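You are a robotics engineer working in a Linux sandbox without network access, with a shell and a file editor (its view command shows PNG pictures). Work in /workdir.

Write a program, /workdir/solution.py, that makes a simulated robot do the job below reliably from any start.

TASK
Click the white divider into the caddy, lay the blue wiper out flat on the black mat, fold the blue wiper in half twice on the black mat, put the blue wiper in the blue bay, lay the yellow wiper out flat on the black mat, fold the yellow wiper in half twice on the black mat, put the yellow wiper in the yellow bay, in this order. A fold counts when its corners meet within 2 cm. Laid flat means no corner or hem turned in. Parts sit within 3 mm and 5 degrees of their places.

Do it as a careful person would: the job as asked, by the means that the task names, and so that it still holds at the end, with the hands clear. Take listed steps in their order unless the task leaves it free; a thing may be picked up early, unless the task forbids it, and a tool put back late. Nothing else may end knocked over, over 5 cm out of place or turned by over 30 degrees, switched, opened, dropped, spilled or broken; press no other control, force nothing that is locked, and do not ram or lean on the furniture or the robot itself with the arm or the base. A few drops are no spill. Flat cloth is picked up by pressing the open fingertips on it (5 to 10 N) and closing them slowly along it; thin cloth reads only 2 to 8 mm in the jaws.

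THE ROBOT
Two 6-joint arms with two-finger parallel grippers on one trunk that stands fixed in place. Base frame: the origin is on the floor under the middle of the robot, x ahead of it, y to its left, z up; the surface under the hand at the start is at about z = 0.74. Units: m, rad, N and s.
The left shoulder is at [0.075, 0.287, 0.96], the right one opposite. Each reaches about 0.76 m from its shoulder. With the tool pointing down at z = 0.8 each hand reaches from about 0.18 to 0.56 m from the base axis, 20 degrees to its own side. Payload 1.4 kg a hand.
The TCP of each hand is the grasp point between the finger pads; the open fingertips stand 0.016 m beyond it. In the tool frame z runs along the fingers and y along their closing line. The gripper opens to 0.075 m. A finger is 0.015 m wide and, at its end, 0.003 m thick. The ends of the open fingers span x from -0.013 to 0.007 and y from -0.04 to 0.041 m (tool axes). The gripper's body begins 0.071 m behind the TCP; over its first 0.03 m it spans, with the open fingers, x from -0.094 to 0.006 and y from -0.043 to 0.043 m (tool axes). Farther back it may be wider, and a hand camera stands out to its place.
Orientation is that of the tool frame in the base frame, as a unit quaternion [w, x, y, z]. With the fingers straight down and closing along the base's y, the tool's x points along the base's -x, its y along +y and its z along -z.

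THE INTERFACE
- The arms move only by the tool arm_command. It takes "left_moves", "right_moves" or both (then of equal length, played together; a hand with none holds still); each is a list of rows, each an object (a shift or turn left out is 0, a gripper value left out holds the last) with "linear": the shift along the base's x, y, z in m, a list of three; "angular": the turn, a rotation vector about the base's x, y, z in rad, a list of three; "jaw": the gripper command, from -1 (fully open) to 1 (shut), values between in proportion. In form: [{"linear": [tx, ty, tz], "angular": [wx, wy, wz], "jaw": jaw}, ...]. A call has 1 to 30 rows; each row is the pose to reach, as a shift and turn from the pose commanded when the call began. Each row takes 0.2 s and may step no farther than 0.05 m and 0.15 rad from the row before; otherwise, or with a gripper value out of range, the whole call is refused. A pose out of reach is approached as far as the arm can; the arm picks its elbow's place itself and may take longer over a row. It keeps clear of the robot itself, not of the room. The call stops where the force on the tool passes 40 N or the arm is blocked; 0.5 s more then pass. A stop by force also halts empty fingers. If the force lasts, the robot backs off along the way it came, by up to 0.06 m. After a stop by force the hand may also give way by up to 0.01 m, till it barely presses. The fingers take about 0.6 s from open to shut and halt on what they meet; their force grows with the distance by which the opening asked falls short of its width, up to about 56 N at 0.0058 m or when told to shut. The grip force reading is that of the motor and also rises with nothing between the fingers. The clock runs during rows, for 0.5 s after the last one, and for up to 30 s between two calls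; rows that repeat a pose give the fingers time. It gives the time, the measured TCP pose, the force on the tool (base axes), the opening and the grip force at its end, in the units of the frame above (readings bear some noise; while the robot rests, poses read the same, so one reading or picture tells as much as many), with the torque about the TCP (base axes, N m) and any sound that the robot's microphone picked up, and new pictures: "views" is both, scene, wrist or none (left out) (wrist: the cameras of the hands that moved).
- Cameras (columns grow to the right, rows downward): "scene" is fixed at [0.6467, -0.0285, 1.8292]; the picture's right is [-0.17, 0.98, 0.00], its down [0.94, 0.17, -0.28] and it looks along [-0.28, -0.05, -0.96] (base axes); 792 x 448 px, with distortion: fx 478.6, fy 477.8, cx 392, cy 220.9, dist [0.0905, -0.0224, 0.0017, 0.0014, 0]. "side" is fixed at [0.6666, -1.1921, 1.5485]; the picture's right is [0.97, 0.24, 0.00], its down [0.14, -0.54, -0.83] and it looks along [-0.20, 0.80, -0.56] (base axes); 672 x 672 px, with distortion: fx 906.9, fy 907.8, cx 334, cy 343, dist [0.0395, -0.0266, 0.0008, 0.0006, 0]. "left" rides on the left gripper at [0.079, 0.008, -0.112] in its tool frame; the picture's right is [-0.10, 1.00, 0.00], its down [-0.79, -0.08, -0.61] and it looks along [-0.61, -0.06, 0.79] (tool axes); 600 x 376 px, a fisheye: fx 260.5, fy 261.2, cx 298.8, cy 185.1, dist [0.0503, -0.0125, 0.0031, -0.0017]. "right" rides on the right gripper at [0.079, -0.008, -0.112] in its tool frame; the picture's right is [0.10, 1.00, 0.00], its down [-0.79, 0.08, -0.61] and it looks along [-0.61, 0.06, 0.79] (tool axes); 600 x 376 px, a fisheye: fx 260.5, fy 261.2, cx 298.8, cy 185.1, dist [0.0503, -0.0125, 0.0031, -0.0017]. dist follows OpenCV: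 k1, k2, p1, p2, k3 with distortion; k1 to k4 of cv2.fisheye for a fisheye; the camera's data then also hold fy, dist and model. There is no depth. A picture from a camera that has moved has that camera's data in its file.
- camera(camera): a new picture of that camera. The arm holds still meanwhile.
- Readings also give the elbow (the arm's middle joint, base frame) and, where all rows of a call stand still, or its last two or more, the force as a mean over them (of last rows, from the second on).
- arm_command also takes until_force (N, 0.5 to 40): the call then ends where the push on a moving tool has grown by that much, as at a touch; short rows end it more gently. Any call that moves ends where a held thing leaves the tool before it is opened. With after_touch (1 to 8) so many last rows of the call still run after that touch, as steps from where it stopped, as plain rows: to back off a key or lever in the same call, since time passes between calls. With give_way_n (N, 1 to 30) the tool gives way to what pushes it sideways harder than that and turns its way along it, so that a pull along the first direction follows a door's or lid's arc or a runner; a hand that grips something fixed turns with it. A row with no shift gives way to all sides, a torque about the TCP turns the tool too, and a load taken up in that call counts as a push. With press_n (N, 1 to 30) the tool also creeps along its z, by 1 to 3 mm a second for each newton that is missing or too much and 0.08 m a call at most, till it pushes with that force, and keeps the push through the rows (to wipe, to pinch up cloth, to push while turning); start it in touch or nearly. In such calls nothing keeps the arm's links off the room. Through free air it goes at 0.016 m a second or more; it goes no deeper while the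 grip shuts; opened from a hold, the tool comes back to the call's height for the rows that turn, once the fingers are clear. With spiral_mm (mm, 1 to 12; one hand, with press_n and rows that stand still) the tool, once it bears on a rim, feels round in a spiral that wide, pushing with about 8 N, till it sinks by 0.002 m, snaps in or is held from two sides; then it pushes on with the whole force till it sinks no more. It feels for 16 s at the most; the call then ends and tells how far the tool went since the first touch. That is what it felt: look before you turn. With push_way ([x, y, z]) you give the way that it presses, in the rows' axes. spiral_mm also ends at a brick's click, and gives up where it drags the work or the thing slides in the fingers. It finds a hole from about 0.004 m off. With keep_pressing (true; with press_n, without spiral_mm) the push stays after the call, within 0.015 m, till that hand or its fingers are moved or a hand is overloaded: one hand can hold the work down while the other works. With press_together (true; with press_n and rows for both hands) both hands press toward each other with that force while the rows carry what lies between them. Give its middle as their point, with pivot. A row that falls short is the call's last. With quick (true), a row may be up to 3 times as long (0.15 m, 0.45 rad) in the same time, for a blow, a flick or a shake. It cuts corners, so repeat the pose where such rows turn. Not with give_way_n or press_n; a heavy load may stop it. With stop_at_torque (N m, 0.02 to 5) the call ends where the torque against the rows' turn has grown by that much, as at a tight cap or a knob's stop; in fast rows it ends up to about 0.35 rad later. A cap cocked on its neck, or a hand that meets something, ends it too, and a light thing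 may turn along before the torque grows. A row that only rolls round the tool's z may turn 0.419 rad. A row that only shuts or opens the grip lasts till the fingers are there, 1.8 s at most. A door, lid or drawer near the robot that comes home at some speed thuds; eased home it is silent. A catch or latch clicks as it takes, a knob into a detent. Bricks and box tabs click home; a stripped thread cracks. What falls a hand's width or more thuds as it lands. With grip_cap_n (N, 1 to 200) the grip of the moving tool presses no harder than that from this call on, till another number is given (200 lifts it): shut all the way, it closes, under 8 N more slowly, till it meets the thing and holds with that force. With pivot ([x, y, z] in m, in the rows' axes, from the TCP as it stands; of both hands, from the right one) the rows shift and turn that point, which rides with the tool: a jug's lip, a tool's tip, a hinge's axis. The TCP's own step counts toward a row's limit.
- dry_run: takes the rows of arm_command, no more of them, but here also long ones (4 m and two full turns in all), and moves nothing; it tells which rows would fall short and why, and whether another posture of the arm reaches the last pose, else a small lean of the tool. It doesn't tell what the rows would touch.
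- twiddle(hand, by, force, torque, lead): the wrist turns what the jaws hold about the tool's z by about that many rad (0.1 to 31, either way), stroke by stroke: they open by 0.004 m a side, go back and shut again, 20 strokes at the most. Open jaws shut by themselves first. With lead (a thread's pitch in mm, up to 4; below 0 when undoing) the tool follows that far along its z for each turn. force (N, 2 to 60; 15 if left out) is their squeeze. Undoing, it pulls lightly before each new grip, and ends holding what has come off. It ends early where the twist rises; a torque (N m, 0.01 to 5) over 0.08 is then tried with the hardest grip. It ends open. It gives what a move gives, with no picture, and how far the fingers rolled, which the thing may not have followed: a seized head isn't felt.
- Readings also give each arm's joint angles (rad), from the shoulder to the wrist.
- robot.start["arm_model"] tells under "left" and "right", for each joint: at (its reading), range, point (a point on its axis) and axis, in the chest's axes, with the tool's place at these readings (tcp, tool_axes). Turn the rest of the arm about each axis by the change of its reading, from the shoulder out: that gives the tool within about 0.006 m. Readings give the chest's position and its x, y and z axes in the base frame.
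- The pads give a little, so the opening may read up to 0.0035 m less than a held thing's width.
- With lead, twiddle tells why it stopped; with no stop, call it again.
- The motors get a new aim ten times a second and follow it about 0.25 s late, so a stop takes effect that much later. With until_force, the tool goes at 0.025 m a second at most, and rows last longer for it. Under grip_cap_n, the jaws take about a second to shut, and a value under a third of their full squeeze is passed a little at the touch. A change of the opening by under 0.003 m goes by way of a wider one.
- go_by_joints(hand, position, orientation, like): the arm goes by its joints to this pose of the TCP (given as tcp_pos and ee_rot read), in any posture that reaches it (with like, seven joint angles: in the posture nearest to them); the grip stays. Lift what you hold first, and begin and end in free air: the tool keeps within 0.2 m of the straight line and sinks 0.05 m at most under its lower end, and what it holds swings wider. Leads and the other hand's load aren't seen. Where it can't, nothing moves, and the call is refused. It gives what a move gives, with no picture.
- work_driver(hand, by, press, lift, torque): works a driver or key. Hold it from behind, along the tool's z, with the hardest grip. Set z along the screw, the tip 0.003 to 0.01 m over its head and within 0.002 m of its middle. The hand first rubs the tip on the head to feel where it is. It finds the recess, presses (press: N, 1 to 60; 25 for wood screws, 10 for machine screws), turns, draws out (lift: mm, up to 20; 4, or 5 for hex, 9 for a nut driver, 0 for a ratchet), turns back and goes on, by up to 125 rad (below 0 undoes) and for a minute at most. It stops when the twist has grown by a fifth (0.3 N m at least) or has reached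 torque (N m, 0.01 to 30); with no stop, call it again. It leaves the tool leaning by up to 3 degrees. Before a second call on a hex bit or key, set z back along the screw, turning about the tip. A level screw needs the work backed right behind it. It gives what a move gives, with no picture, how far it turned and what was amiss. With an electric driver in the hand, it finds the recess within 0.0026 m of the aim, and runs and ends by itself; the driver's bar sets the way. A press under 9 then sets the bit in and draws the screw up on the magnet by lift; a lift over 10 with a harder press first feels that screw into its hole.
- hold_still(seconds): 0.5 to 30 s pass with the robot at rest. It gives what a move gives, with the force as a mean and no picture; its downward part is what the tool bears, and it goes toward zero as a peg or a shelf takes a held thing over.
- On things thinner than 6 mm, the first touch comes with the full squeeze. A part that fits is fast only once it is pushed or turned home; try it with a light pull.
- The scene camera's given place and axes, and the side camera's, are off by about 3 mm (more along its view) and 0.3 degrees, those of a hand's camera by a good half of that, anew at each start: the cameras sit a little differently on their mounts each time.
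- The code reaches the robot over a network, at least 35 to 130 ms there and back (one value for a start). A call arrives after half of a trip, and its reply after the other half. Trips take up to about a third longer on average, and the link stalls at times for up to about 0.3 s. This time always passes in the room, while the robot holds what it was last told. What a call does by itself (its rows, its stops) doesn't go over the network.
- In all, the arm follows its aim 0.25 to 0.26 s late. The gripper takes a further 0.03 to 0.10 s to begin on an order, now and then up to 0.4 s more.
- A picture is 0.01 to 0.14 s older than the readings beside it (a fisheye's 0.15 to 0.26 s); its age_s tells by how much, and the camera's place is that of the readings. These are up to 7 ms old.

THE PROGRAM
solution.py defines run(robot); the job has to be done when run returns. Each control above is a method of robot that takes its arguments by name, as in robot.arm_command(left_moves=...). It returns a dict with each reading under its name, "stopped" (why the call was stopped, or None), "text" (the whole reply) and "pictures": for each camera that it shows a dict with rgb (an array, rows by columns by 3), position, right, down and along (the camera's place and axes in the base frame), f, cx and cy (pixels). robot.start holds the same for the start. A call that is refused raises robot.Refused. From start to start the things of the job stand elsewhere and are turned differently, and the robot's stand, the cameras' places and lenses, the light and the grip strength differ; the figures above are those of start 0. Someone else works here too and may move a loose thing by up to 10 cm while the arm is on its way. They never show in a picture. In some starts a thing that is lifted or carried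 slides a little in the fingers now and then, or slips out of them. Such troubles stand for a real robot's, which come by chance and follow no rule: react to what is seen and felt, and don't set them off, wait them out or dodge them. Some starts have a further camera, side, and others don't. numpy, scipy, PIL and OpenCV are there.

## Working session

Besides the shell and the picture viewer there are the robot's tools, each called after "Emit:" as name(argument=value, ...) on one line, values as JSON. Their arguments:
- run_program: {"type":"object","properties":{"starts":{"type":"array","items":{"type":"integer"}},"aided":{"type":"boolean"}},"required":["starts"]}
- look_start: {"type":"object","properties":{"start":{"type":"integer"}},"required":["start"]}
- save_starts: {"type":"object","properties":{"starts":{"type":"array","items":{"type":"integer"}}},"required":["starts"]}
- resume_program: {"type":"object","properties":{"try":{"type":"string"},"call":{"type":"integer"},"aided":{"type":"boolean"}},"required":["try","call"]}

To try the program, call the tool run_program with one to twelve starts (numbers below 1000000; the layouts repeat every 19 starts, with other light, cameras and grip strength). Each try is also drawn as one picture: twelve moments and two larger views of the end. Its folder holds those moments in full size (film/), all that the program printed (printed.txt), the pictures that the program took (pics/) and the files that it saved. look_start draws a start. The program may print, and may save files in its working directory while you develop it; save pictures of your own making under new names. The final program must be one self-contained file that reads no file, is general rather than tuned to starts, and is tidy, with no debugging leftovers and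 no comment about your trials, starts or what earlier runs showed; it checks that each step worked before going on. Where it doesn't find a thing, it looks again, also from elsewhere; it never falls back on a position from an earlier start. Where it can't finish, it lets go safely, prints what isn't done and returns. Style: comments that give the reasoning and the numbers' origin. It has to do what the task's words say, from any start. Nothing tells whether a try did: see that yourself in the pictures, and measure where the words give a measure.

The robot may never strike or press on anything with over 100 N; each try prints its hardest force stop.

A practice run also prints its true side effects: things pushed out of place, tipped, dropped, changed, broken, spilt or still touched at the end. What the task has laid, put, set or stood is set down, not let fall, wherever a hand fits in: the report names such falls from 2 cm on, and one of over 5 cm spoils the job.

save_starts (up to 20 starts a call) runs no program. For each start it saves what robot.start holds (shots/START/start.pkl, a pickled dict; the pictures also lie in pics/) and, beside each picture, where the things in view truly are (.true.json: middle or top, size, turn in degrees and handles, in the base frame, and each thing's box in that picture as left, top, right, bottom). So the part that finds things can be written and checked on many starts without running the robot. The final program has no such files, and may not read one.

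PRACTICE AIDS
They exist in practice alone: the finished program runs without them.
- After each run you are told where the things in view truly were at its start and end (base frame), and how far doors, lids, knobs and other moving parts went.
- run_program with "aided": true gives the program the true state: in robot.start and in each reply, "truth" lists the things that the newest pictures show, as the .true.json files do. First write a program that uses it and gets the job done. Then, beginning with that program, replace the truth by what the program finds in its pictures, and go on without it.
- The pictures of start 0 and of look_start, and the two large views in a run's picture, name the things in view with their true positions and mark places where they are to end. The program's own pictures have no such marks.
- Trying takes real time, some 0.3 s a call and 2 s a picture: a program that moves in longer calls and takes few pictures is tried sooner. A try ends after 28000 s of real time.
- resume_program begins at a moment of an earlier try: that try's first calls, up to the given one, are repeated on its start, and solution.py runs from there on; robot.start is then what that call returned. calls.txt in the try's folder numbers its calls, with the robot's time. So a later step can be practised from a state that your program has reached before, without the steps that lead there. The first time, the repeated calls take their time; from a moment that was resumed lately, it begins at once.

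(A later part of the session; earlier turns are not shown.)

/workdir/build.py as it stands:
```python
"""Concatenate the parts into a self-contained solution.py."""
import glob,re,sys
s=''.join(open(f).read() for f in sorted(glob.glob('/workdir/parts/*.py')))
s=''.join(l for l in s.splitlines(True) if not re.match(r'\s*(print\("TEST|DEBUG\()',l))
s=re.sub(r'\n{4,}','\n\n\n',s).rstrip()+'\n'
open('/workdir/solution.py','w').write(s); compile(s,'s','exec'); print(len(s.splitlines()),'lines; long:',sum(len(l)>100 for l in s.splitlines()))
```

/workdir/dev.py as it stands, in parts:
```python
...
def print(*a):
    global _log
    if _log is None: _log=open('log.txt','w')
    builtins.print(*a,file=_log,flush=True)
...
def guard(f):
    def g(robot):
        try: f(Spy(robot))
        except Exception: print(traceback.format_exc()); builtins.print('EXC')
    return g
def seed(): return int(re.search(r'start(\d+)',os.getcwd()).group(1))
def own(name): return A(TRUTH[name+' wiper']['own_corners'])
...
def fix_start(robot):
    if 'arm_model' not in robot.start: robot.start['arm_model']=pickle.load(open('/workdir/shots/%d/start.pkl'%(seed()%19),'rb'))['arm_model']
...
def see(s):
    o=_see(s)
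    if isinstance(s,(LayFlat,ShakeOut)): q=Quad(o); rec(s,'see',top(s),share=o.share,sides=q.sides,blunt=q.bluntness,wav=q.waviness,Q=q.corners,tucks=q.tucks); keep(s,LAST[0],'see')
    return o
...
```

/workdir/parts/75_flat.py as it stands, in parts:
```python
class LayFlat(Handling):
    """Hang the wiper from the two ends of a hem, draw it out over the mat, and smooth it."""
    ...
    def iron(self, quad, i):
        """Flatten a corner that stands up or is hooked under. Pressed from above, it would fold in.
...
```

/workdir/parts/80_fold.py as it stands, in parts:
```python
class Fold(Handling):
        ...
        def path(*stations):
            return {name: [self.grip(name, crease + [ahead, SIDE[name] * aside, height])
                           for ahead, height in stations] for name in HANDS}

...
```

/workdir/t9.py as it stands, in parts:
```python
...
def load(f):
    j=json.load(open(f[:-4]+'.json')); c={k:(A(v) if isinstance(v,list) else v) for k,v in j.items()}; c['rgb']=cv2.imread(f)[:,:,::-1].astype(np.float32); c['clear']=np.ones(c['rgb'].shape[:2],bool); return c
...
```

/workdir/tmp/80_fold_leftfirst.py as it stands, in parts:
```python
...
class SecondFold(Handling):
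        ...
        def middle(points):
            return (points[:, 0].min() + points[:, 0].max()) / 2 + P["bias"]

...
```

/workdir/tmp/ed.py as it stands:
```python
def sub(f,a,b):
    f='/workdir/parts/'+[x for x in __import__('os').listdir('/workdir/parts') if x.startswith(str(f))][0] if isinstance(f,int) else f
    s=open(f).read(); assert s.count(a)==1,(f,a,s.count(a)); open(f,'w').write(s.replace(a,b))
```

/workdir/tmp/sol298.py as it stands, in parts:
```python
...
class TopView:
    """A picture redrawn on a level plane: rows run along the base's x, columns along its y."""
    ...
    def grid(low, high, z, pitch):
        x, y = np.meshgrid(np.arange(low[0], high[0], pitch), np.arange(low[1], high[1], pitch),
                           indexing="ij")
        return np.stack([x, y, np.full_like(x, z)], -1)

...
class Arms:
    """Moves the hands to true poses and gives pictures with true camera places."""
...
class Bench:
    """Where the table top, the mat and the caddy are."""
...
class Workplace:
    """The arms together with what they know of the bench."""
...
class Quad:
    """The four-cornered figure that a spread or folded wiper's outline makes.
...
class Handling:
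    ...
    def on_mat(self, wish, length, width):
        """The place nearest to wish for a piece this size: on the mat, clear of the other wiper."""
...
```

```bash
cd /workdir; cat tmp/sw.py; ls tmp/*.py | tail -40; grep -n "TEST iron" runs/298_start*/log.txt | head -30; sed -n 1,80p dev.py
```

```text
import sys; sys.path.insert(0,'/workdir')
import dev,inspect,textwrap
from dev import *
def main(robot):
    todo=open('/workdir/tmp/todo.txt').read().strip().split('\n'); open('/workdir/tmp/todo.txt','w').write('\n'.join(todo[1:])); d,V=eval(todo[0])
    fix_start(robot); w=Workplace.__new__(Workplace); w.arms=Arms(robot); B=w.bench=Bench.__new__(Bench)
    c,_,B.__dict__=pickle.load(open(sorted(glob.glob('/workdir/runs/%s/k*_flat.pkl'%d))[0],'rb'))
    w.arms.grey_patch=TopView.grid(B.mat-.14,B.mat+.14,MAT_Z,.005); w.arms.landmarks=B.landmarks
    src=textwrap.dedent(inspect.getsource(Fold.swing))
    for a,b in V: assert a in src,a; src=src.replace(a,b)
    ns={}; exec(src,dev.__dict__,ns); f=Fold(w,'blue'); HOOK.clear()
    tips={h:w.arms.look(h)['hand'][0] for h in HANDS}; f.let_go(['left'],.035); w.park(['left'],views='scene'); g=f.aim(tips['right'],.01)
    C=own('blue'); i=sorted(range(4),key=lambda i:C[i,1]); O=sorted(i[:2],key=lambda i:C[i,2])+sorted(i[2:],key=lambda i:-C[i,2]); S0=C[O]*1e3
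    ns['swing'](f,tips['right'],tips['left'],g); w.arms.picture('scene'); S=own('blue')[O]*1e3
    builtins.print(V,'\nfold1',S0[2]-S0[3],S0[1]-S0[0],'bottom moved',(S-S0)[2:].mean(0)[:2],'top-bottom',(S[:2].mean(0)-S[2:].mean(0))[:2],(S-S[3])[:3].round().tolist(),'spread',round(spread(S/1e3)))
run=guard(main)
def full(robot):
    def t(l):
        def f(s,*a):
            s.arms.picture('scene'); C=own('blue')*1e3; builtins.print(l,(C-C[3]).round().tolist(),round(spread(C/1e3)))
        return f
    W=[]; i=Fold.__init__
    def init(s,w,c): W.append(w); i(s,w,c)
    Fold.__init__=init
    main(robot); HOOK.update({l:t(l) for l in ('under','scooped','wall','in','stow')}); Stow(W[0],'blue').run()
run=guard(full)
tmp/e299.py
tmp/e3.py
tmp/e300.py
tmp/e4.py
tmp/e5.py
tmp/e6.py
tmp/e7.py
tmp/e8.py
tmp/e9.py
tmp/ears.py
tmp/ears2.py
tmp/ed.py
tmp/feat.py
tmp/grips.py
tmp/irons.py
tmp/lk.py
tmp/p258.py
tmp/p258b.py
tmp/pin.py
tmp/pin2.py
tmp/pin3.py
tmp/pin4.py
tmp/pl.py
tmp/plan_test.py
tmp/rl.py
tmp/sh.py
tmp/shr.py
tmp/shr2.py
tmp/shr3.py
tmp/sol298.py
tmp/st.py
tmp/strips.py
tmp/strips2.py
tmp/sw.py
tmp/t.py
tmp/t256.py
tmp/te.py
tmp/x.py
tmp/x295.py
tmp/zz.py
runs/298_start264/log.txt:285:TEST iron 1 13
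runs/298_start265/log.txt:170:TEST iron 1 14
runs/298_start266/log.txt:365:TEST iron 1 13
runs/298_start271/log.txt:286:TEST iron 3 14
runs/298_start272/log.txt:138:TEST iron 3 12
runs/298_start272/log.txt:253:TEST iron 3 12
runs/298_start274/log.txt:140:TEST iron 3 13
runs/298_start275/log.txt:109:TEST iron 3 12
"""Development layer: loads the parts, logs to log.txt, keeps the truth."""
import glob, time, os, re, builtins, pickle, traceback
for _f in sorted(glob.glob('/workdir/parts/*.py')): exec(compile(open(_f).read(),_f,'exec'))
A=np.array
P={}
np.set_printoptions(suppress=True,linewidth=200,precision=4)
_log=None
def print(*a):
    global _log
    if _log is None: _log=open('log.txt','w')
    builtins.print(*a,file=_log,flush=True)
TRUTH={}
class Spy:
    def __init__(s,robot): s.r=robot; s.start=robot.start; s.Refused=robot.Refused; s.n=0; s.t=robot.start.get('t',0); s.keep(robot.start)
    def keep(s,r):
        for x in r.get('truth',[]): TRUTH[x['name']]=x
    def __getattr__(s,name):
        def f(**kw):
            t0=time.time(); r=getattr(s.r,name)(**kw); s.n+=1; s.keep(r)
            if name=='arm_command':
                who='/'.join(x.name for x in traceback.extract_stack()[:-1] if x.name not in('play','g','<module>','_run_code','_run_module_as_main','run','move'))[-26:]
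                o=''
                for h in HANDS:
                    if h+'_moves' in kw: o+=' | %s %s F%s gap %.1f g%.0f'%(h[0],r[h+'_tcp_pos'],r.get(h+'_mean force',r[h+'_force']),r[h+'_finger_gap']*1e3,r[h+'_grasp_force'])
                print('#%d %s t%.0f(+%.1f)'%(s.n,who,r['t'],r['t']-s.t)+o); s.t=r['t']
                for l in r['text'].split('\n'):
                    if not l.startswith(('t:','left_','right_','chest','left joints','right joints','stops so far')): print('      >>',l[:170])
            return r
        return f
_learn=Hand.learn
def learn(s,tip,turn,e,sp):
    g=s.error(tip,turn); _learn(s,tip,turn,e,sp); n=s.error(tip,turn)
    print('   look',s.name[0],np.degrees(n[:3]).round(1),(n[3:]*1e3).round(1),'change',np.degrees(n[:3]-g[:3]).round(1),((n-g)[3:]*1e3).round(1),'sd %.1f'%(np.sqrt(np.diag(sp)[3:].max())*1e3))
Hand.learn=learn
def guard(f):
    def g(robot):
        try: f(Spy(robot))
        except Exception: print(traceback.format_exc()); builtins.print('EXC')
    return g
def seed(): return int(re.search(r'start(\d+)',os.getcwd()).group(1))
def own(name): return A(TRUTH[name+' wiper']['own_corners'])
def show(n):
    t=TRUTH.get(n+' wiper')
    if t: print('   TRUTH',n,t['own_corners'],t['lies_open'],t['top_z'])
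_n=[0]
def save(im,label=''):
    im=np.ascontiguousarray(np.clip(im,0,255).astype(np.uint8)); cv2.putText(im,label,(4,im.shape[0]-6),0,0.45,(255,255,255),1)
    _n[0]+=1; cv2.imwrite('s%03d.png'%_n[0],im[:,:,::-1]); print('SNAP',_n[0],label)
import json
def d_mask(f,name):
    v=(f[...,2]-f[...,0])/(f[...,2]+f[...,0]+20); return v>0.25 if name=='blue' else v<-0.38
def runno(): return int(re.search(r'(\d+)_start',os.getcwd()).group(1))
def must(ok):
    if not ok: raise Trouble('short')
def fix_start(robot):
    if 'arm_model' not in robot.start: robot.start['arm_model']=pickle.load(open('/workdir/shots/%d/start.pkl'%(seed()%19),'rb'))['arm_model']
def spread(C): return max(norm(A(p)-q) for p in C for q in C)*1e3
HOOK={}
def DEBUG(what,s,*a):
    if what in HOOK: HOOK[what](s,*a)
LAST=[None]; _ov=Workplace.overview
def ov(s): LAST[0]=_ov(s); return LAST[0]
Workplace.overview=ov
def rec(s,label,im=None,**kw):
    t=TRUTH.get('%s wiper'%s.colour); _n[0]+=1; d=dict(i=_n[0],l=label,col=s.colour,call=s.arms.robot.n,t=s.arms.reply['t'],gap=[s.arms.gap(h) for h in HANDS],sq=[s.arms.squeeze(h) for h in HANDS],**kw)
    if t: d.update(C=A(t['own_corners'])+s.bench.mat-TRUTH['black mat']['top'],open=t['lies_open'],top=t['top_z'])
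    if im is not None: d['im']='p%03d.jpg'%_n[0]; cv2.imwrite(d['im'],np.clip(im,0,255).astype(np.uint8)[...,::-1],[1,92])
    with open('rec.jsonl','a') as f: f.write(json.dumps(d,default=lambda x:np.round(x,4).tolist())+'\n')
    print('REC',_n[0],label)
def keep(s,c,label):
    pickle.dump((dict(c,rgb=np.clip(c['rgb'],0,255).astype(np.uint8)),dict(TRUTH),s.bench.__dict__),open('k%03d_%s_%s.pkl'%(_n[0],s.colour,label),'wb'))
def top(s,m=None,r=0.25,px=300):
    m=s.bench.mat+[0,0.03+0.15*(s.outline is not None and s.outline.middle[1]>s.bench.mat[1]+0.2),0] if m is None else m
    v=TopView(LAST[0],m-r,m+r,0.746,2*r/px); im=np.clip(v.rgb,0,255).astype(np.uint8)
    if s.colour+' wiper' in TRUTH:
        for p in own(s.colour)+s.bench.mat-TRUTH['black mat']['top']: cv2.circle(im,tuple(np.round(v.cell(p)).astype(int)),1,(255,0,0),-1)
    return im
_see=Handling.see
def see(s):
    o=_see(s)
```

```bash
cd /workdir; sed -n 80,140p dev.py; for s in 274:140 272:138 266:365 275:109; do d=${s%%:*}; n=${s##*:}; echo == $d; sed -n "$((n-5)),$((n+2))p" runs/298_start$d/log.txt | cut -c1-150; ls runs/298_start$d/k*.pkl | head -3; done
```

```text
    o=_see(s)
    if isinstance(s,(LayFlat,ShakeOut)): q=Quad(o); rec(s,'see',top(s),share=o.share,sides=q.sides,blunt=q.bluntness,wav=q.waviness,Q=q.corners,tucks=q.tucks); keep(s,LAST[0],'see')
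    return o
Handling.see=see
def quadrec(l,r): return lambda s,q:(rec(s,l,top(s,q.middle,r),share=s.outline.share,sides=q.sides,blunt=q.bluntness,wav=q.waviness,Q=q.corners,angle=q.angle),keep(s,LAST[0],l))
def wrist(l,h='right',crop=np.s_[20:320,130:470]): return lambda s,*a:rec(s,l,s.arms.picture(h)['rgb'][crop]*1.3,tip=s.arms.where(h)[0])
def _scooped(s,G):
    for h in G:
        if s.arms.gap(h)<0.0008 or isinstance(s,Stow): rec(s,'scoop_'+h[0],s.arms.picture(h)['rgb'][20:320,130:470]*1.3)
def sidepic(s,l,h='right'):
    rec(s,l,s.arms.picture(h)['rgb'][0:376,60:540]*1.3,tip=s.arms.where(h)[0])
    try: c=s.arms.picture('side'); t=s.arms.where(h)[0]; x,y=np.clip(project(c,at(t,(t[2]+0.74)/2)+[0.05,0,0]),110,560).astype(int); rec(s,l+'S',c['rgb'][y-110:y+110,x-110:x+110]*1.3)
    except Exception: pass
def swung(s,k): rec(s,'swung',tip=s.arms.where('right')[0],k=k)
def _pinching(s,poses):
    if isinstance(s,Fold):
        for h in HANDS: rec(s,'pinching_'+h[0],tip=s.arms.where(h)[0],yaw=tool_angles(s.arms.where(h)[1]))
HOOK.update(flat=quadrec('flat',0.19),fold1=lambda s,h:rec(s,'fold1',hand=h,tip=s.arms.where(h)[0]),swung=swung,down=lambda s,h:rec(s,'down',tip=s.arms.where(h)[0]),fold2=quadrec('fold2',0.12),scooped=_scooped,
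    pinching=_pinching,wall=wrist('wall'),under=wrist('under'),stow=lambda s,c,oh:(rec(s,'stow',top(s,s.bay+[0,0.15,0],0.28),oh=oh,bay=s.bay),keep(s,c,'stow')))
HOOK['aim']=lambda s,r,l:rec(s,'aim',r=r,left=l)
HOOK['in']=lambda s:rec(s,'in')
HOOK['hung1']=lambda s:rec(s,'hung1')
whole=run
def lab(robot,variants,**kw):
    """the variant goes by start and colour"""
    P.update(most=0.2,tries=1,rounds=14,stows=5); P.update(kw); LayFlat.ROUNDS=P['rounds']; base=dict(P); w=Workplace(robot); DividerStep(w).run()
    for k,col in enumerate(BAYS):
        i=(seed()+k*(1+seed()//len(variants)%max(len(variants)-1,1)))%len(variants); P.update(base); P.update(variants[i]); print('VARIANT',col,i)
        try:
            if P['tries']>1: fold_neatly(w,col)
            else:
                LayFlat(w,col).run(range(14))
                try: Fold(w,col).run(0)
                except Trouble as t:
                    print('Folding:',t)
                    if 'corners' not in str(t): raise
            Stow(w,col).run(); print('Done:',col)
        except Trouble as t: print('Giving up:',t); return
def bed(robot,cls,col='blue',**kw):
    fix_start(robot); P.update(kw); s=cls(Workplace(robot),col)
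    if col=='yellow': s.bench.empty_bays.remove('blue')
    return s
T0=time.time()
class TimeError(Exception): pass
def ov(s):
    if time.time()-T0>P.get('cap',1140): raise TimeError()
    LAST[0]=_ov(s); return LAST[0]
Workplace.overview=ov
for _l in ('iron1','iron2'): HOOK[_l]=(lambda l:lambda s,h:rec(s,l,s.arms.picture(h)['rgb'][50:250,190:410]*1.3,tip=s.arms.where(h)[0]))(_l)
== 274
#69 ut/stroke/slide/drag/glide t234(+2.4) | l [0.2982, 0.0716, 0.7634] F[2.4, -2.5, 7.0] gap 4.1 g0 | r [0.2735, -0.1695, 0.7624] F[1.8, 0.0, 4.8] gap
#70 ut/stroke/slide/rise/glide t235(+1.2) | l [0.2844, 0.0857, 0.8299] F[0.6, 0.2, -1.9] gap 4.1 g0 | r [0.2597, -0.1706, 0.8276] F[-0.2, 0.6, -1.3] g
#71 overview/park/travel/glide t241(+5.6) | l [0.1057, 0.5705, 0.9508] F[-0.45, -0.87, -0.45] gap 4.1 g0 | r [0.1153, -0.5659, 0.9424] F[-0.83, 1.63, 
REC 8 see
TEST quad 1.016 [287. 284. 285. 288.] [15. 15. 26. 32.] 3 1 2 [ 1.  2. 12. 13.]
TEST iron 3 13
#72 th/iron/touch/travel/glide t247(+5.9) | l [0.2841, 0.0856, 0.8329] F[-1.25, 0.9, -0.31] gap 4.1 g0 | r [0.4971, -0.127, 0.8258] F[0.28, 0.19, 0.71
   look l [ 0.5  1.3 -1. ] [-4.2  0.2 -5.2] change [ 0.  -0.  -0.1] [-0.1 -0.4 -0.1] sd 2.0
runs/298_start274/k001_blue_see.pkl
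runs/298_start274/k002_blue_see.pkl
runs/298_start274/k003_blue_see.pkl
== 272
#68 re/stroke/slide/drag/glide t215(+1.5) | l [0.2958, 0.126, 0.7654] F[-0.8, -2.3, 6.0] gap 4.1 g0 | r [0.5385, -0.1016, 0.762] F[-4.3, -1.1, 3.8] ga
#69 re/stroke/slide/rise/glide t216(+1.5) | l [0.2909, 0.1367, 0.832] F[0.7, 0.5, -1.4] gap 4.4 g0 | r [0.5424, -0.1037, 0.8285] F[-6.0, -2.9, 0.0] ga
#70 overview/park/travel/glide t222(+5.4) | l [0.0979, 0.5784, 0.9463] F[-0.38, -1.85, -0.83] gap 4.4 g0 | r [0.1091, -0.5727, 0.9424] F[-0.14, -1.18,
REC 9 see
TEST quad 1.014 [287. 282. 285. 289.] [13. 18. 17. 26.] 3 0 2 [ 1.  4.  9. 12.]
TEST iron 3 12
#71 th/iron/touch/travel/glide t228(+6.2) | l [0.2889, 0.1412, 0.8318] F[-1.59, 0.8, 0.31] gap 4.4 g0 | r [0.507, -0.0628, 0.8271] F[-3.81, -1.87, -0.
   look l [0.7 4.1 3.1] [-3.6  8.3 -4.3] change [ 0.1 -0.   0. ] [0.4 0.1 0.4] sd 0.7
runs/298_start272/k001_blue_see.pkl
runs/298_start272/k003_blue_see.pkl
runs/298_start272/k004_blue_see.pkl
== 266
#191 ut/stroke/slide/drag/glide t631(+2.0) | l [0.2742, 0.0632, 0.7629] F[1.0, -1.8, 6.6] gap 5.1 g0 | r [0.2774, -0.1853, 0.7636] F[3.2, -0.4, 5.8] g
#192 ut/stroke/slide/rise/glide t632(+1.2) | l [0.2633, 0.0754, 0.8282] F[0.4, -0.8, -1.5] gap 5.2 g0 | r [0.2619, -0.1893, 0.8296] F[-0.6, 0.1, -2.4]
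#193 overview/park/travel/glide t638(+5.6) | l [0.1041, 0.5676, 0.9498] F[-0.7, -1.02, -0.31] gap 5.2 g0 | r [0.0988, -0.5767, 0.948] F[-0.59, 0.41, -
REC 34 see
TEST quad 1.012 [283. 282. 285. 288.] [14. 30. 13. 17.] 3 1 7 [ 3. 13.  5.  3.]
TEST iron 1 13
#194 th/iron/touch/travel/glide t644(+5.8) | l [0.3051, 0.0326, 0.8339] F[-1.44, 1.08, 0.41] gap 5.2 g0 | r [0.5171, -0.1685, 0.8299] F[-0.34, 0.08, 0
   look r [ 1.2  2.9 -1.1] [-0.  -4.  -2.8] change [-0.   0.   0.1] [-0.1  0.2 -0.1] sd 1.5
runs/298_start266/k001_blue_see.pkl
runs/298_start266/k002_blue_see.pkl
runs/298_start266/k003_blue_see.pkl
== 275
#54 ut/stroke/slide/drag/glide t180(+2.2) | l [0.2824, 0.0529, 0.7636] F[3.1, -2.6, 7.2] gap 4.6 g0 | r [0.271, -0.1945, 0.7592] F[4.1, -0.9, 9.5] gap
#55 ut/stroke/slide/rise/glide t181(+1.3) | l [0.2704, 0.0648, 0.8286] F[0.3, 1.2, -1.7] gap 4.6 g0 | r [0.2544, -0.1987, 0.8248] F[0.1, -0.9, -1.5] g
#56 overview/park/travel/glide t187(+5.6) | l [0.1047, 0.5726, 0.9473] F[-0.41, -2.22, -0.81] gap 4.6 g0 | r [0.1082, -0.5495, 0.9456] F[-0.49, 0.68, 
REC 6 see
TEST quad 0.987 [284. 278. 278. 284.] [14. 15. 13. 28.] 5 2 12 [ 2.  2.  9. 12.]
TEST iron 3 12
#57 th/iron/touch/travel/glide t193(+6.0) | l [0.2702, 0.0624, 0.8322] F[-1.21, 1.15, 0.39] gap 4.6 g0 | r [0.4813, -0.1399, 0.8247] F[-2.69, -1.04, 0
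   look l [ 2.2  0.2 -1.8] [11.6  5.  -3.2] change [ 0.  0. -0.] [ 0.5  0.7 -0.1] sd 1.2
runs/298_start275/k001_blue_see.pkl
runs/298_start275/k002_blue_see.pkl
runs/298_start275/k003_blue_see.pkl
```

```bash
cd /workdir/tmp; python3 - <<'E'
from ed import sub
sub(75,"""        # The first 25 mm of the drawing hand only take up the give of the arm and of the weave.
        lines = {ironing: spot + np.outer((0.025, 0.04, left_over), inward),""","""        # The cloth stays 7 mm behind the drawing hand, whose first 25 mm take up that give.
        lines = {ironing: spot + np.outer((0.04, 0.058, left_over), inward),""")
E
```

```text
(no output)
```

```bash
cd /workdir; cat > solution.py <<'E'
import sys; sys.path.insert(0,'/workdir')
import dev
from dev import *
def main(robot):
    d='298_start%d'%seed()
    fix_start(robot); w=Workplace.__new__(Workplace); w.arms=Arms(robot); B=w.bench=Bench.__new__(Bench)
    c,_,B.__dict__=pickle.load(open(sorted(glob.glob('/workdir/runs/%s/k*_flat.pkl'%d))[0],'rb'))
    w.arms.grey_patch=TopView.grid(B.mat-.14,B.mat+.14,MAT_Z,.005); w.arms.landmarks=B.landmarks
    f=LayFlat(w,'blue')
    for k in range(3):
        q=Quad(f.see()); f.place=f.on_mat(BETWEEN_HANDS, WIPER_SIDE + 0.03, WIPER_SIDE + 0.01)
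        C=own('blue'); z=[round((C[norm(C[:,:2]-c[:2],axis=1).argmin(),2]-0.744)*1e3) for c in q.corners]
        builtins.print('tucks',(q.tucks*1e3).round(),'blunt',(q.bluntness*1e3).round(),'z',z,'mid',q.middle[:2],'shear',round(q.shear*1e3))
        if k==2 or q.tucks.max()<0.0105: break
        f.iron(q,q.tucks.argmax())
run=guard(main)
E
```

```text
(no output)
```

Emit:
resume_program(try="298_start274", call=71, aided=true)

```text
start 274: the program ran to its end; ended at 296 s after 26 calls; force stops 0; side effects: none; picture: runs/303_start274/film.png
truly, at the start (base frame, m): white divider middle [0.345, -0.264, 0.771], turned 7.0 degrees; blue wiper middle [0.308, 0.305, 0.761], its own corners [[0.249, 0.395, 0.741], [0.286, 0.303, 0.741], [0.305, 0.217, 0.741], [0.375, 0.382, 0.743]], 28% lying open; black mat top [0.47, -0.04, 0.743], turned -90.0 degrees; blue bay top [0.356, -0.41, 0.744], turned -90.0 degrees; yellow wiper middle [0.604, 0.276, 0.757], its own corners [[0.594, 0.358, 0.741], [0.662, 0.286, 0.741], [0.656, 0.169, 0.743], [0.496, 0.314, 0.741]], 33% lying open; yellow bay top [0.544, -0.41, 0.744], turned -90.0 degrees
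truly, at the end (base frame, m): white divider middle [0.45, -0.41, 0.775], turned -90.0 degrees; blue wiper middle [0.45, -0.064, 0.745], its own corners [[0.308, -0.21, 0.744], [0.59, -0.206, 0.744], [0.589, 0.078, 0.744], [0.318, 0.071, 0.745]], 98% lying open; black mat top [0.47, -0.04, 0.743], turned -90.0 degrees; blue bay top [0.356, -0.41, 0.744], turned -90.0 degrees; yellow wiper middle [0.604, 0.276, 0.757], its own corners [[0.594, 0.358, 0.741], [0.662, 0.286, 0.741], [0.656, 0.169, 0.743], [0.496, 0.314, 0.741]], 33% lying open; yellow bay top [0.544, -0.41, 0.744], turned -90.0 degrees; wiper caddy middle [0.45, -0.41, 0.758], turned -90.0 degrees
tucks [ 1.  2. 12. 13.] blunt [15. 15. 28. 32.] z [0, 0, 0, 0] mid [ 0.4011 -0.0372] shear 2
tucks [ 1.  4. 12. 10.] blunt [15. 13. 26. 19.] z [0, 0, 2, 1] mid [ 0.4383 -0.0749] shear -2
tucks [ 0.  2.  9. 10.] blunt [15. 15. 20. 19.] z [0, 0, 0, 1] mid [ 0.4439 -0.0691] shear 8
```

```bash
cd /workdir; python3 build.py; cp solution.py tmp/sol304.py; cp -r parts tmp/parts_1055; python3 -m pyflakes solution.py 2>&1 | head; grep -n "TEST\|DEBUG\|open(" solution.py | head
```

```text
1943 lines; long: 0
python3.13: No module named pyflakes
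```

Emit:
run_program(starts=[276,277,278,279,280,281,282,283,284,285])

```text
start 276: the program ran to its end; ended at 543 s after 164 calls; force stops 0; side effects: none; picture: runs/304_start276/film.png
truly, at the start (base frame, m): white divider middle [0.292, -0.375, 0.771], turned -179.0 degrees; blue wiper middle [0.279, 0.178, 0.761], its own corners [[0.22, 0.261, 0.741], [0.244, 0.174, 0.741], [0.274, 0.081, 0.741], [0.348, 0.257, 0.743]], 31% lying open; black mat top [0.42, -0.14, 0.743], turned -90.0 degrees; blue bay top [0.306, -0.51, 0.744], turned -90.0 degrees; yellow wiper middle [0.552, 0.156, 0.757], its own corners [[0.547, 0.228, 0.741], [0.605, 0.148, 0.741], [0.592, 0.043, 0.744], [0.429, 0.215, 0.741]], 36% lying open; yellow bay top [0.494, -0.51, 0.744], turned -90.0 degrees; wiper caddy middle [0.4, -0.51, 0.758], turned -90.0 degrees
truly, at the end (base frame, m): white divider middle [0.4, -0.51, 0.775], turned 90.0 degrees; blue wiper middle [0.308, -0.512, 0.748], its own corners [[0.369, -0.439, 0.755], [0.366, -0.438, 0.754], [0.364, -0.435, 0.754], [0.364, -0.439, 0.75]], 26% lying open; black mat top [0.42, -0.14, 0.743], turned -90.0 degrees; blue bay top [0.306, -0.51, 0.744], turned -90.0 degrees; yellow wiper middle [0.507, -0.519, 0.748], its own corners [[0.574, -0.447, 0.75], [0.571, -0.451, 0.751], [0.574, -0.453, 0.753], [0.574, -0.456, 0.747]], 26% lying open; yellow bay top [0.494, -0.51, 0.744], turned -90.0 degrees; wiper caddy middle [0.4, -0.51, 0.758], turned -90.0 degrees; folded blue t-shirt middle [0.402, 0.751, 0.769], turned -89.0 degrees; folded blue t-shirt middle [0.41, 0.742, 0.749], turned -91.0 degrees
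Done: click the divider in
Done: lay out and fold the blue wiper
Done: put the blue wiper in its bay
Done: lay out and fold the yellow wiper
Done: put the yellow wiper in its bay

start 277: the program ran to its end; ended at 590 s after 183 calls; force stops 0; side effects: none; picture: runs/304_start277/film.png
truly, at the start (base frame, m): white divider middle [0.37, -0.22, 0.771], turned 0.0 degrees; blue wiper middle [0.295, 0.321, 0.76], its own corners [[0.241, 0.409, 0.741], [0.261, 0.308, 0.741], [0.294, 0.225, 0.741], [0.361, 0.392, 0.743]], 31% lying open; black mat top [0.42, 0.01, 0.743], turned -90.0 degrees; blue bay top [0.306, -0.36, 0.744], turned -90.0 degrees; yellow wiper middle [0.557, 0.359, 0.758], its own corners [[0.553, 0.424, 0.742], [0.609, 0.351, 0.741], [0.625, 0.281, 0.741], [0.429, 0.354, 0.741]], 32% lying open; yellow bay top [0.494, -0.36, 0.744], turned -90.0 degrees; wiper caddy middle [0.4, -0.36, 0.758], turned -90.0 degrees
truly, at the end (base frame, m): white divider middle [0.4, -0.36, 0.775], turned -90.0 degrees; blue wiper middle [0.31, -0.368, 0.748], its own corners [[0.374, -0.296, 0.753], [0.371, -0.296, 0.751], [0.367, -0.292, 0.745], [0.37, -0.295, 0.745]], 26% lying open; black mat top [0.42, 0.01, 0.743], turned -90.0 degrees; blue bay top [0.306, -0.36, 0.744], turned -90.0 degrees; yellow wiper middle [0.503, -0.368, 0.748], its own corners [[0.565, -0.294, 0.749], [0.561, -0.293, 0.753], [0.56, -0.296, 0.755], [0.566, -0.298, 0.748]], 26% lying open; yellow bay top [0.494, -0.36, 0.744], turned -90.0 degrees; wiper caddy middle [0.4, -0.36, 0.758], turned -90.0 degrees
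Done: click the divider in
Laying the blue wiper flat: it is not in the fingers; trying again.
Laying the blue wiper flat: it is not in the fingers; trying again.
Laying the blue wiper flat: it is not in the fingers; trying again.
Done: lay out and fold the blue wiper
Done: put the blue wiper in its bay
Done: lay out and fold the yellow wiper
Done: put the yellow wiper in its bay

start 278: the program ran to its end; ended at 665 s after 201 calls; force stops 0; side effects: none; picture: runs/304_start278/film.png
truly, at the start (base frame, m): white divider middle [0.416, -0.331, 0.771], turned -1.0 degrees; blue wiper middle [0.315, 0.232, 0.76], its own corners [[0.25, 0.313, 0.741], [0.281, 0.217, 0.741], [0.328, 0.131, 0.741], [0.38, 0.312, 0.743]], 30% lying open; black mat top [0.47, -0.09, 0.743], turned -90.0 degrees; blue bay top [0.356, -0.46, 0.744], turned -90.0 degrees; yellow wiper middle [0.609, 0.187, 0.757], its own corners [[0.594, 0.265, 0.741], [0.663, 0.197, 0.741], [0.684, 0.088, 0.747], [0.467, 0.2, 0.741]], 38% lying open; yellow bay top [0.544, -0.46, 0.744], turned -90.0 degrees; wiper caddy middle [0.45, -0.46, 0.758], turned -90.0 degrees
truly, at the end (base frame, m): white divider middle [0.45, -0.46, 0.775], turned -90.0 degrees; blue wiper middle [0.362, -0.464, 0.748], its own corners [[0.422, -0.393, 0.76], [0.419, -0.391, 0.758], [0.424, -0.391, 0.75], [0.424, -0.392, 0.749]], 26% lying open; black mat top [0.47, -0.09, 0.743], turned -90.0 degrees; blue bay top [0.356, -0.46, 0.744], turned -90.0 degrees; yellow wiper middle [0.561, -0.474, 0.748], its own corners [[0.632, -0.418, 0.765], [0.626, -0.42, 0.753], [0.633, -0.413, 0.758], [0.626, -0.416, 0.764]], 26% lying open; yellow bay top [0.544, -0.46, 0.744], turned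 -90.0 degrees; wiper caddy middle [0.45, -0.46, 0.758], turned -90.0 degrees; folded blue t-shirt middle [0.452, 0.801, 0.769], turned -89.0 degrees; folded blue t-shirt middle [0.46, 0.792, 0.749], turned -91.0 degrees
Done: click the divider in
Done: lay out and fold the blue wiper
Done: put the blue wiper in its bay
Done: lay out and fold the yellow wiper
Done: put the yellow wiper in its bay

start 279: the program ran to its end; ended at 604 s after 185 calls; force stops 0; side effects: none; picture: runs/304_start279/film.png
truly, at the start (base frame, m): white divider middle [0.445, -0.379, 0.771], turned -2.0 degrees; blue wiper middle [0.338, 0.187, 0.762], its own corners [[0.276, 0.274, 0.741], [0.312, 0.191, 0.741], [0.335, 0.076, 0.744], [0.413, 0.261, 0.743]], 30% lying open; black mat top [0.47, -0.14, 0.743], turned -90.0 degrees; blue bay top [0.356, -0.51, 0.744], turned -90.0 degrees; yellow wiper middle [0.592, 0.119, 0.759], its own corners [[0.548, 0.188, 0.741], [0.638, 0.135, 0.741], [0.677, 0.041, 0.744], [0.482, 0.132, 0.741]], 33% lying open; yellow bay top [0.544, -0.51, 0.744], turned -90.0 degrees; wiper caddy middle [0.45, -0.51, 0.758], turned -90.0 degrees
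truly, at the end (base frame, m): white divider middle [0.45, -0.51, 0.775], turned -90.0 degrees; blue wiper middle [0.363, -0.523, 0.748], its own corners [[0.425, -0.451, 0.754], [0.421, -0.448, 0.754], [0.424, -0.45, 0.748], [0.425, -0.452, 0.747]], 26% lying open; black mat top [0.47, -0.14, 0.743], turned -90.0 degrees; blue bay top [0.356, -0.51, 0.744], turned -90.0 degrees; yellow wiper middle [0.553, -0.522, 0.748], its own corners [[0.626, -0.459, 0.749], [0.621, -0.458, 0.75], [0.626, -0.461, 0.751], [0.627, -0.463, 0.746]], 26% lying open; yellow bay top [0.544, -0.51, 0.744], turned -90.0 degrees; wiper caddy middle [0.45, -0.51, 0.758], turned -90.0 degrees; folded blue t-shirt middle [0.452, 0.751, 0.769], turned -89.0 degrees; folded blue t-shirt middle [0.46, 0.742, 0.749], turned -91.0 degrees
Done: click the divider in
Laying the blue wiper flat: it is not in the fingers; trying again.
Done: lay out and fold the blue wiper
Done: put the blue wiper in its bay
Done: lay out and fold the yellow wiper
Done: put the yellow wiper in its bay

start 280: the program ran to its end; ended at 162 s after 37 calls; force stops 0; side effects: none; picture: runs/304_start280/film.png
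truly, at the start (base frame, m): white divider middle [0.412, -0.226, 0.771], turned 3.0 degrees; blue wiper middle [0.345, 0.321, 0.76], its own corners [[0.291, 0.409, 0.741], [0.311, 0.308, 0.741], [0.344, 0.225, 0.741], [0.411, 0.392, 0.743]], 31% lying open; black mat top [0.47, 0.01, 0.743], turned -90.0 degrees; blue bay top [0.356, -0.36, 0.744], turned -90.0 degrees; yellow wiper middle [0.646, 0.305, 0.756], its own corners [[0.602, 0.373, 0.741], [0.701, 0.328, 0.741], [0.721, 0.206, 0.741], [0.52, 0.295, 0.741]], 36% lying open; yellow bay top [0.544, -0.36, 0.744], turned -90.0 degrees; wiper caddy middle [0.45, -0.36, 0.758], turned -90.0 degrees
truly, at the end (base frame, m): white divider middle [0.451, -0.359, 0.791], turned -91.0 degrees; blue wiper middle [0.345, 0.321, 0.76], its own corners [[0.291, 0.409, 0.741], [0.311, 0.308, 0.741], [0.344, 0.225, 0.741], [0.411, 0.392, 0.743]], 31% lying open; black mat top [0.47, 0.01, 0.743], turned -90.0 degrees; blue bay top [0.356, -0.36, 0.744], turned -90.0 degrees; yellow wiper middle [0.646, 0.305, 0.756], its own corners [[0.602, 0.373, 0.741], [0.701, 0.328, 0.741], [0.721, 0.206, 0.741], [0.52, 0.295, 0.741]], 36% lying open; yellow bay top [0.544, -0.36, 0.744], turned -90.0 degrees; wiper caddy middle [0.45, -0.36, 0.758], turned -90.0 degrees
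Divider: it slipped out; starting over.
Divider: out of reach; starting over.
Divider: it is not there; starting over.
Divider: out of reach; starting over.
Divider: out of reach; starting over.
Divider: it is not there; starting over.
Giving up: the divider is not clicked in. Not done: click the divider in; lay out and fold the blue wiper; put the blue wiper in its bay; lay out and fold the yellow wiper; put the yellow wiper in its bay.

start 281: the program ran to its end; ended at 628 s after 191 calls; force stops 0; side effects: none; picture: runs/304_start281/film.png
truly, at the start (base frame, m): white divider middle [0.467, -0.18, 0.771], turned 1.0 degrees; blue wiper middle [0.324, 0.369, 0.762], its own corners [[0.258, 0.447, 0.741], [0.296, 0.369, 0.741], [0.311, 0.278, 0.741], [0.401, 0.44, 0.743]], 28% lying open; black mat top [0.47, 0.06, 0.743], turned -90.0 degrees; blue bay top [0.356, -0.31, 0.744], turned -90.0 degrees; yellow wiper middle [0.583, 0.338, 0.759], its own corners [[0.56, 0.401, 0.741], [0.643, 0.337, 0.741], [0.662, 0.262, 0.744], [0.449, 0.335, 0.741]], 33% lying open; yellow bay top [0.544, -0.31, 0.744], turned -90.0 degrees; wiper caddy middle [0.45, -0.31, 0.758], turned -90.0 degrees
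truly, at the end (base frame, m): white divider middle [0.45, -0.31, 0.775], turned -90.0 degrees; blue wiper middle [0.357, -0.319, 0.748], its own corners [[0.421, -0.248, 0.753], [0.422, -0.249, 0.748], [0.42, -0.252, 0.759], [0.419, -0.249, 0.754]], 26% lying open; black mat top [0.47, 0.06, 0.743], turned -90.0 degrees; blue bay top [0.356, -0.31, 0.744], turned -90.0 degrees; yellow wiper middle [0.548, -0.321, 0.748], its own corners [[0.614, -0.254, 0.757], [0.61, -0.253, 0.747], [0.611, -0.249, 0.748], [0.61, -0.248, 0.749]], 26% lying open; yellow bay top [0.544, -0.31, 0.744], turned -90.0 degrees
Done: click the divider in
Done: lay out and fold the blue wiper
Done: put the blue wiper in its bay
Done: lay out and fold the yellow wiper
Done: put the yellow wiper in its bay

start 282: the program ran to its end; ended at 683 s after 212 calls; force stops 0; side effects: none; picture: runs/304_start282/film.png
truly, at the start (base frame, m): white divider middle [0.431, -0.219, 0.771], turned 173.0 degrees; blue wiper middle [0.395, 0.321, 0.76], its own corners [[0.341, 0.409, 0.741], [0.361, 0.308, 0.741], [0.394, 0.225, 0.741], [0.461, 0.392, 0.743]], 31% lying open; black mat top [0.52, 0.01, 0.743], turned -90.0 degrees; blue bay top [0.406, -0.36, 0.744], turned -90.0 degrees; yellow wiper middle [0.65, 0.353, 0.756], its own corners [[0.616, 0.405, 0.741], [0.701, 0.343, 0.741], [0.724, 0.242, 0.741], [0.527, 0.358, 0.741]], 36% lying open; yellow bay top [0.594, -0.36, 0.744], turned -90.0 degrees; wiper caddy middle [0.5, -0.36, 0.758], turned -90.0 degrees
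truly, at the end (base frame, m): white divider middle [0.5, -0.36, 0.775], turned 90.0 degrees; blue wiper middle [0.408, -0.369, 0.748], its own corners [[0.469, -0.297, 0.758], [0.465, -0.294, 0.757], [0.467, -0.296, 0.754], [0.469, -0.3, 0.751]], 27% lying open; black mat top [0.52, 0.01, 0.743], turned -90.0 degrees; blue bay top [0.406, -0.36, 0.744], turned -90.0 degrees; yellow wiper middle [0.611, -0.375, 0.748], its own corners [[0.684, -0.319, 0.758], [0.68, -0.313, 0.754], [0.684, -0.316, 0.761], [0.684, -0.324, 0.755]], 26% lying open; yellow bay top [0.594, -0.36, 0.744], turned -90.0 degrees
Done: click the divider in
Done: lay out and fold the blue wiper
Done: put the blue wiper in its bay
Done: lay out and fold the yellow wiper
Done: put the yellow wiper in its bay

start 283: the program ran to its end; ended at 669 s after 213 calls; force stops 0; side effects: none; picture: runs/304_start283/film.png
truly, at the start (base frame, m): white divider middle [0.452, -0.275, 0.771], turned -2.0 degrees; blue wiper middle [0.337, 0.274, 0.761], its own corners [[0.282, 0.363, 0.744], [0.301, 0.276, 0.741], [0.338, 0.164, 0.741], [0.394, 0.344, 0.741]], 28% lying open; black mat top [0.47, -0.04, 0.743], turned -90.0 degrees; blue bay top [0.356, -0.41, 0.744], turned -90.0 degrees; yellow wiper middle [0.576, 0.238, 0.759], its own corners [[0.556, 0.306, 0.741], [0.645, 0.237, 0.741], [0.648, 0.158, 0.747], [0.471, 0.238, 0.743]], 32% lying open; yellow bay top [0.544, -0.41, 0.744], turned -90.0 degrees; wiper caddy middle [0.45, -0.41, 0.758], turned -90.0 degrees
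truly, at the end (base frame, m): white divider middle [0.45, -0.41, 0.775], turned -90.0 degrees; blue wiper middle [0.361, -0.415, 0.748], its own corners [[0.429, -0.348, 0.755], [0.426, -0.35, 0.753], [0.423, -0.339, 0.752], [0.422, -0.345, 0.749]], 27% lying open; black mat top [0.47, -0.04, 0.743], turned -90.0 degrees; blue bay top [0.356, -0.41, 0.744], turned -90.0 degrees; yellow wiper middle [0.552, -0.42, 0.748], its own corners [[0.62, -0.355, 0.759], [0.62, -0.359, 0.745], [0.622, -0.353, 0.755], [0.618, -0.353, 0.758]], 26% lying open; yellow bay top [0.544, -0.41, 0.744], turned -90.0 degrees; wiper caddy middle [0.45, -0.41, 0.758], turned -90.0 degrees
Done: click the divider in
Laying the blue wiper flat: it is not in the fingers; trying again.
Done: lay out and fold the blue wiper
Done: put the blue wiper in its bay
Done: lay out and fold the yellow wiper
Done: put the yellow wiper in its bay

start 284: the program ran to its end; ended at 698 s after 207 calls; force stops 0; side effects: none; picture: runs/304_start284/film.png
truly, at the start (base frame, m): white divider middle [0.493, -0.229, 0.771], turned 6.0 degrees; blue wiper middle [0.366, 0.348, 0.76], its own corners [[0.303, 0.423, 0.741], [0.339, 0.343, 0.741], [0.39, 0.238, 0.741], [0.406, 0.426, 0.742]], 29% lying open; black mat top [0.52, 0.01, 0.743], turned -90.0 degrees; blue bay top [0.406, -0.36, 0.744], turned -90.0 degrees; yellow wiper middle [0.626, 0.246, 0.76], its own corners [[0.622, 0.319, 0.741], [0.69, 0.246, 0.743], [0.684, 0.135, 0.746], [0.54, 0.278, 0.741]], 32% lying open; yellow bay top [0.594, -0.36, 0.744], turned -90.0 degrees; wiper caddy middle [0.5, -0.36, 0.758], turned -90.0 degrees
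truly, at the end (base frame, m): white divider middle [0.499, -0.361, 0.775], turned -90.0 degrees; blue wiper middle [0.409, -0.368, 0.748], its own corners [[0.471, -0.299, 0.757], [0.469, -0.297, 0.753], [0.473, -0.298, 0.745], [0.475, -0.301, 0.745]], 27% lying open; black mat top [0.52, 0.01, 0.743], turned -90.0 degrees; blue bay top [0.405, -0.36, 0.744], turned -90.0 degrees; yellow wiper middle [0.593, -0.357, 0.749], its own corners [[0.653, -0.295, 0.758], [0.655, -0.277, 0.746], [0.656, -0.278, 0.752], [0.645, -0.286, 0.755]], 27% lying open; yellow bay top [0.593, -0.361, 0.744], turned -90.0 degrees
Done: click the divider in
Done: lay out and fold the blue wiper
Done: put the blue wiper in its bay
Done: lay out and fold the yellow wiper
Done: put the yellow wiper in its bay

start 285: the program ran to its end; ended at 1176 s after 378 calls; force stops 0; side effects: none; picture: runs/304_start285/film.png
truly, at the start (base frame, m): white divider middle [0.473, -0.329, 0.771], turned -3.0 degrees; blue wiper middle [0.311, 0.233, 0.759], its own corners [[0.251, 0.325, 0.741], [0.273, 0.221, 0.741], [0.31, 0.146, 0.741], [0.39, 0.306, 0.743]], 31% lying open; black mat top [0.47, -0.09, 0.743], turned -90.0 degrees; blue bay top [0.356, -0.46, 0.744], turned -90.0 degrees; yellow wiper middle [0.608, 0.206, 0.757], its own corners [[0.574, 0.253, 0.741], [0.655, 0.202, 0.741], [0.692, 0.13, 0.741], [0.486, 0.208, 0.741]], 33% lying open; yellow bay top [0.544, -0.46, 0.744], turned -90.0 degrees; wiper caddy middle [0.45, -0.46, 0.758], turned -90.0 degrees
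truly, at the end (base frame, m): white divider middle [0.45, -0.46, 0.775], turned -90.0 degrees; blue wiper middle [0.362, -0.465, 0.749], its own corners [[0.414, -0.389, 0.759], [0.423, -0.401, 0.768], [0.422, -0.394, 0.771], [0.41, -0.419, 0.749]], 26% lying open; black mat top [0.47, -0.09, 0.743], turned -90.0 degrees; blue bay top [0.356, -0.46, 0.744], turned -90.0 degrees; yellow wiper middle [0.549, -0.466, 0.748], its own corners [[0.617, -0.403, 0.764], [0.605, -0.412, 0.75], [0.618, -0.4, 0.745], [0.61, -0.401, 0.76]], 27% lying open; yellow bay top [0.544, -0.46, 0.744], turned -90.0 degrees; wiper caddy middle [0.45, -0.46, 0.758], turned -90.0 degrees; folded blue t-shirt middle [0.452, 0.801, 0.769], turned -89.0 degrees; folded blue t-shirt middle [0.46, 0.792, 0.749], turned -91.0 degrees
Done: click the divider in
Folding the blue wiper: its corners do not meet; starting over.
Done: lay out and fold the blue wiper
Done: put the blue wiper in its bay
Done: lay out and fold the yellow wiper
Done: put the yellow wiper in its bay
```

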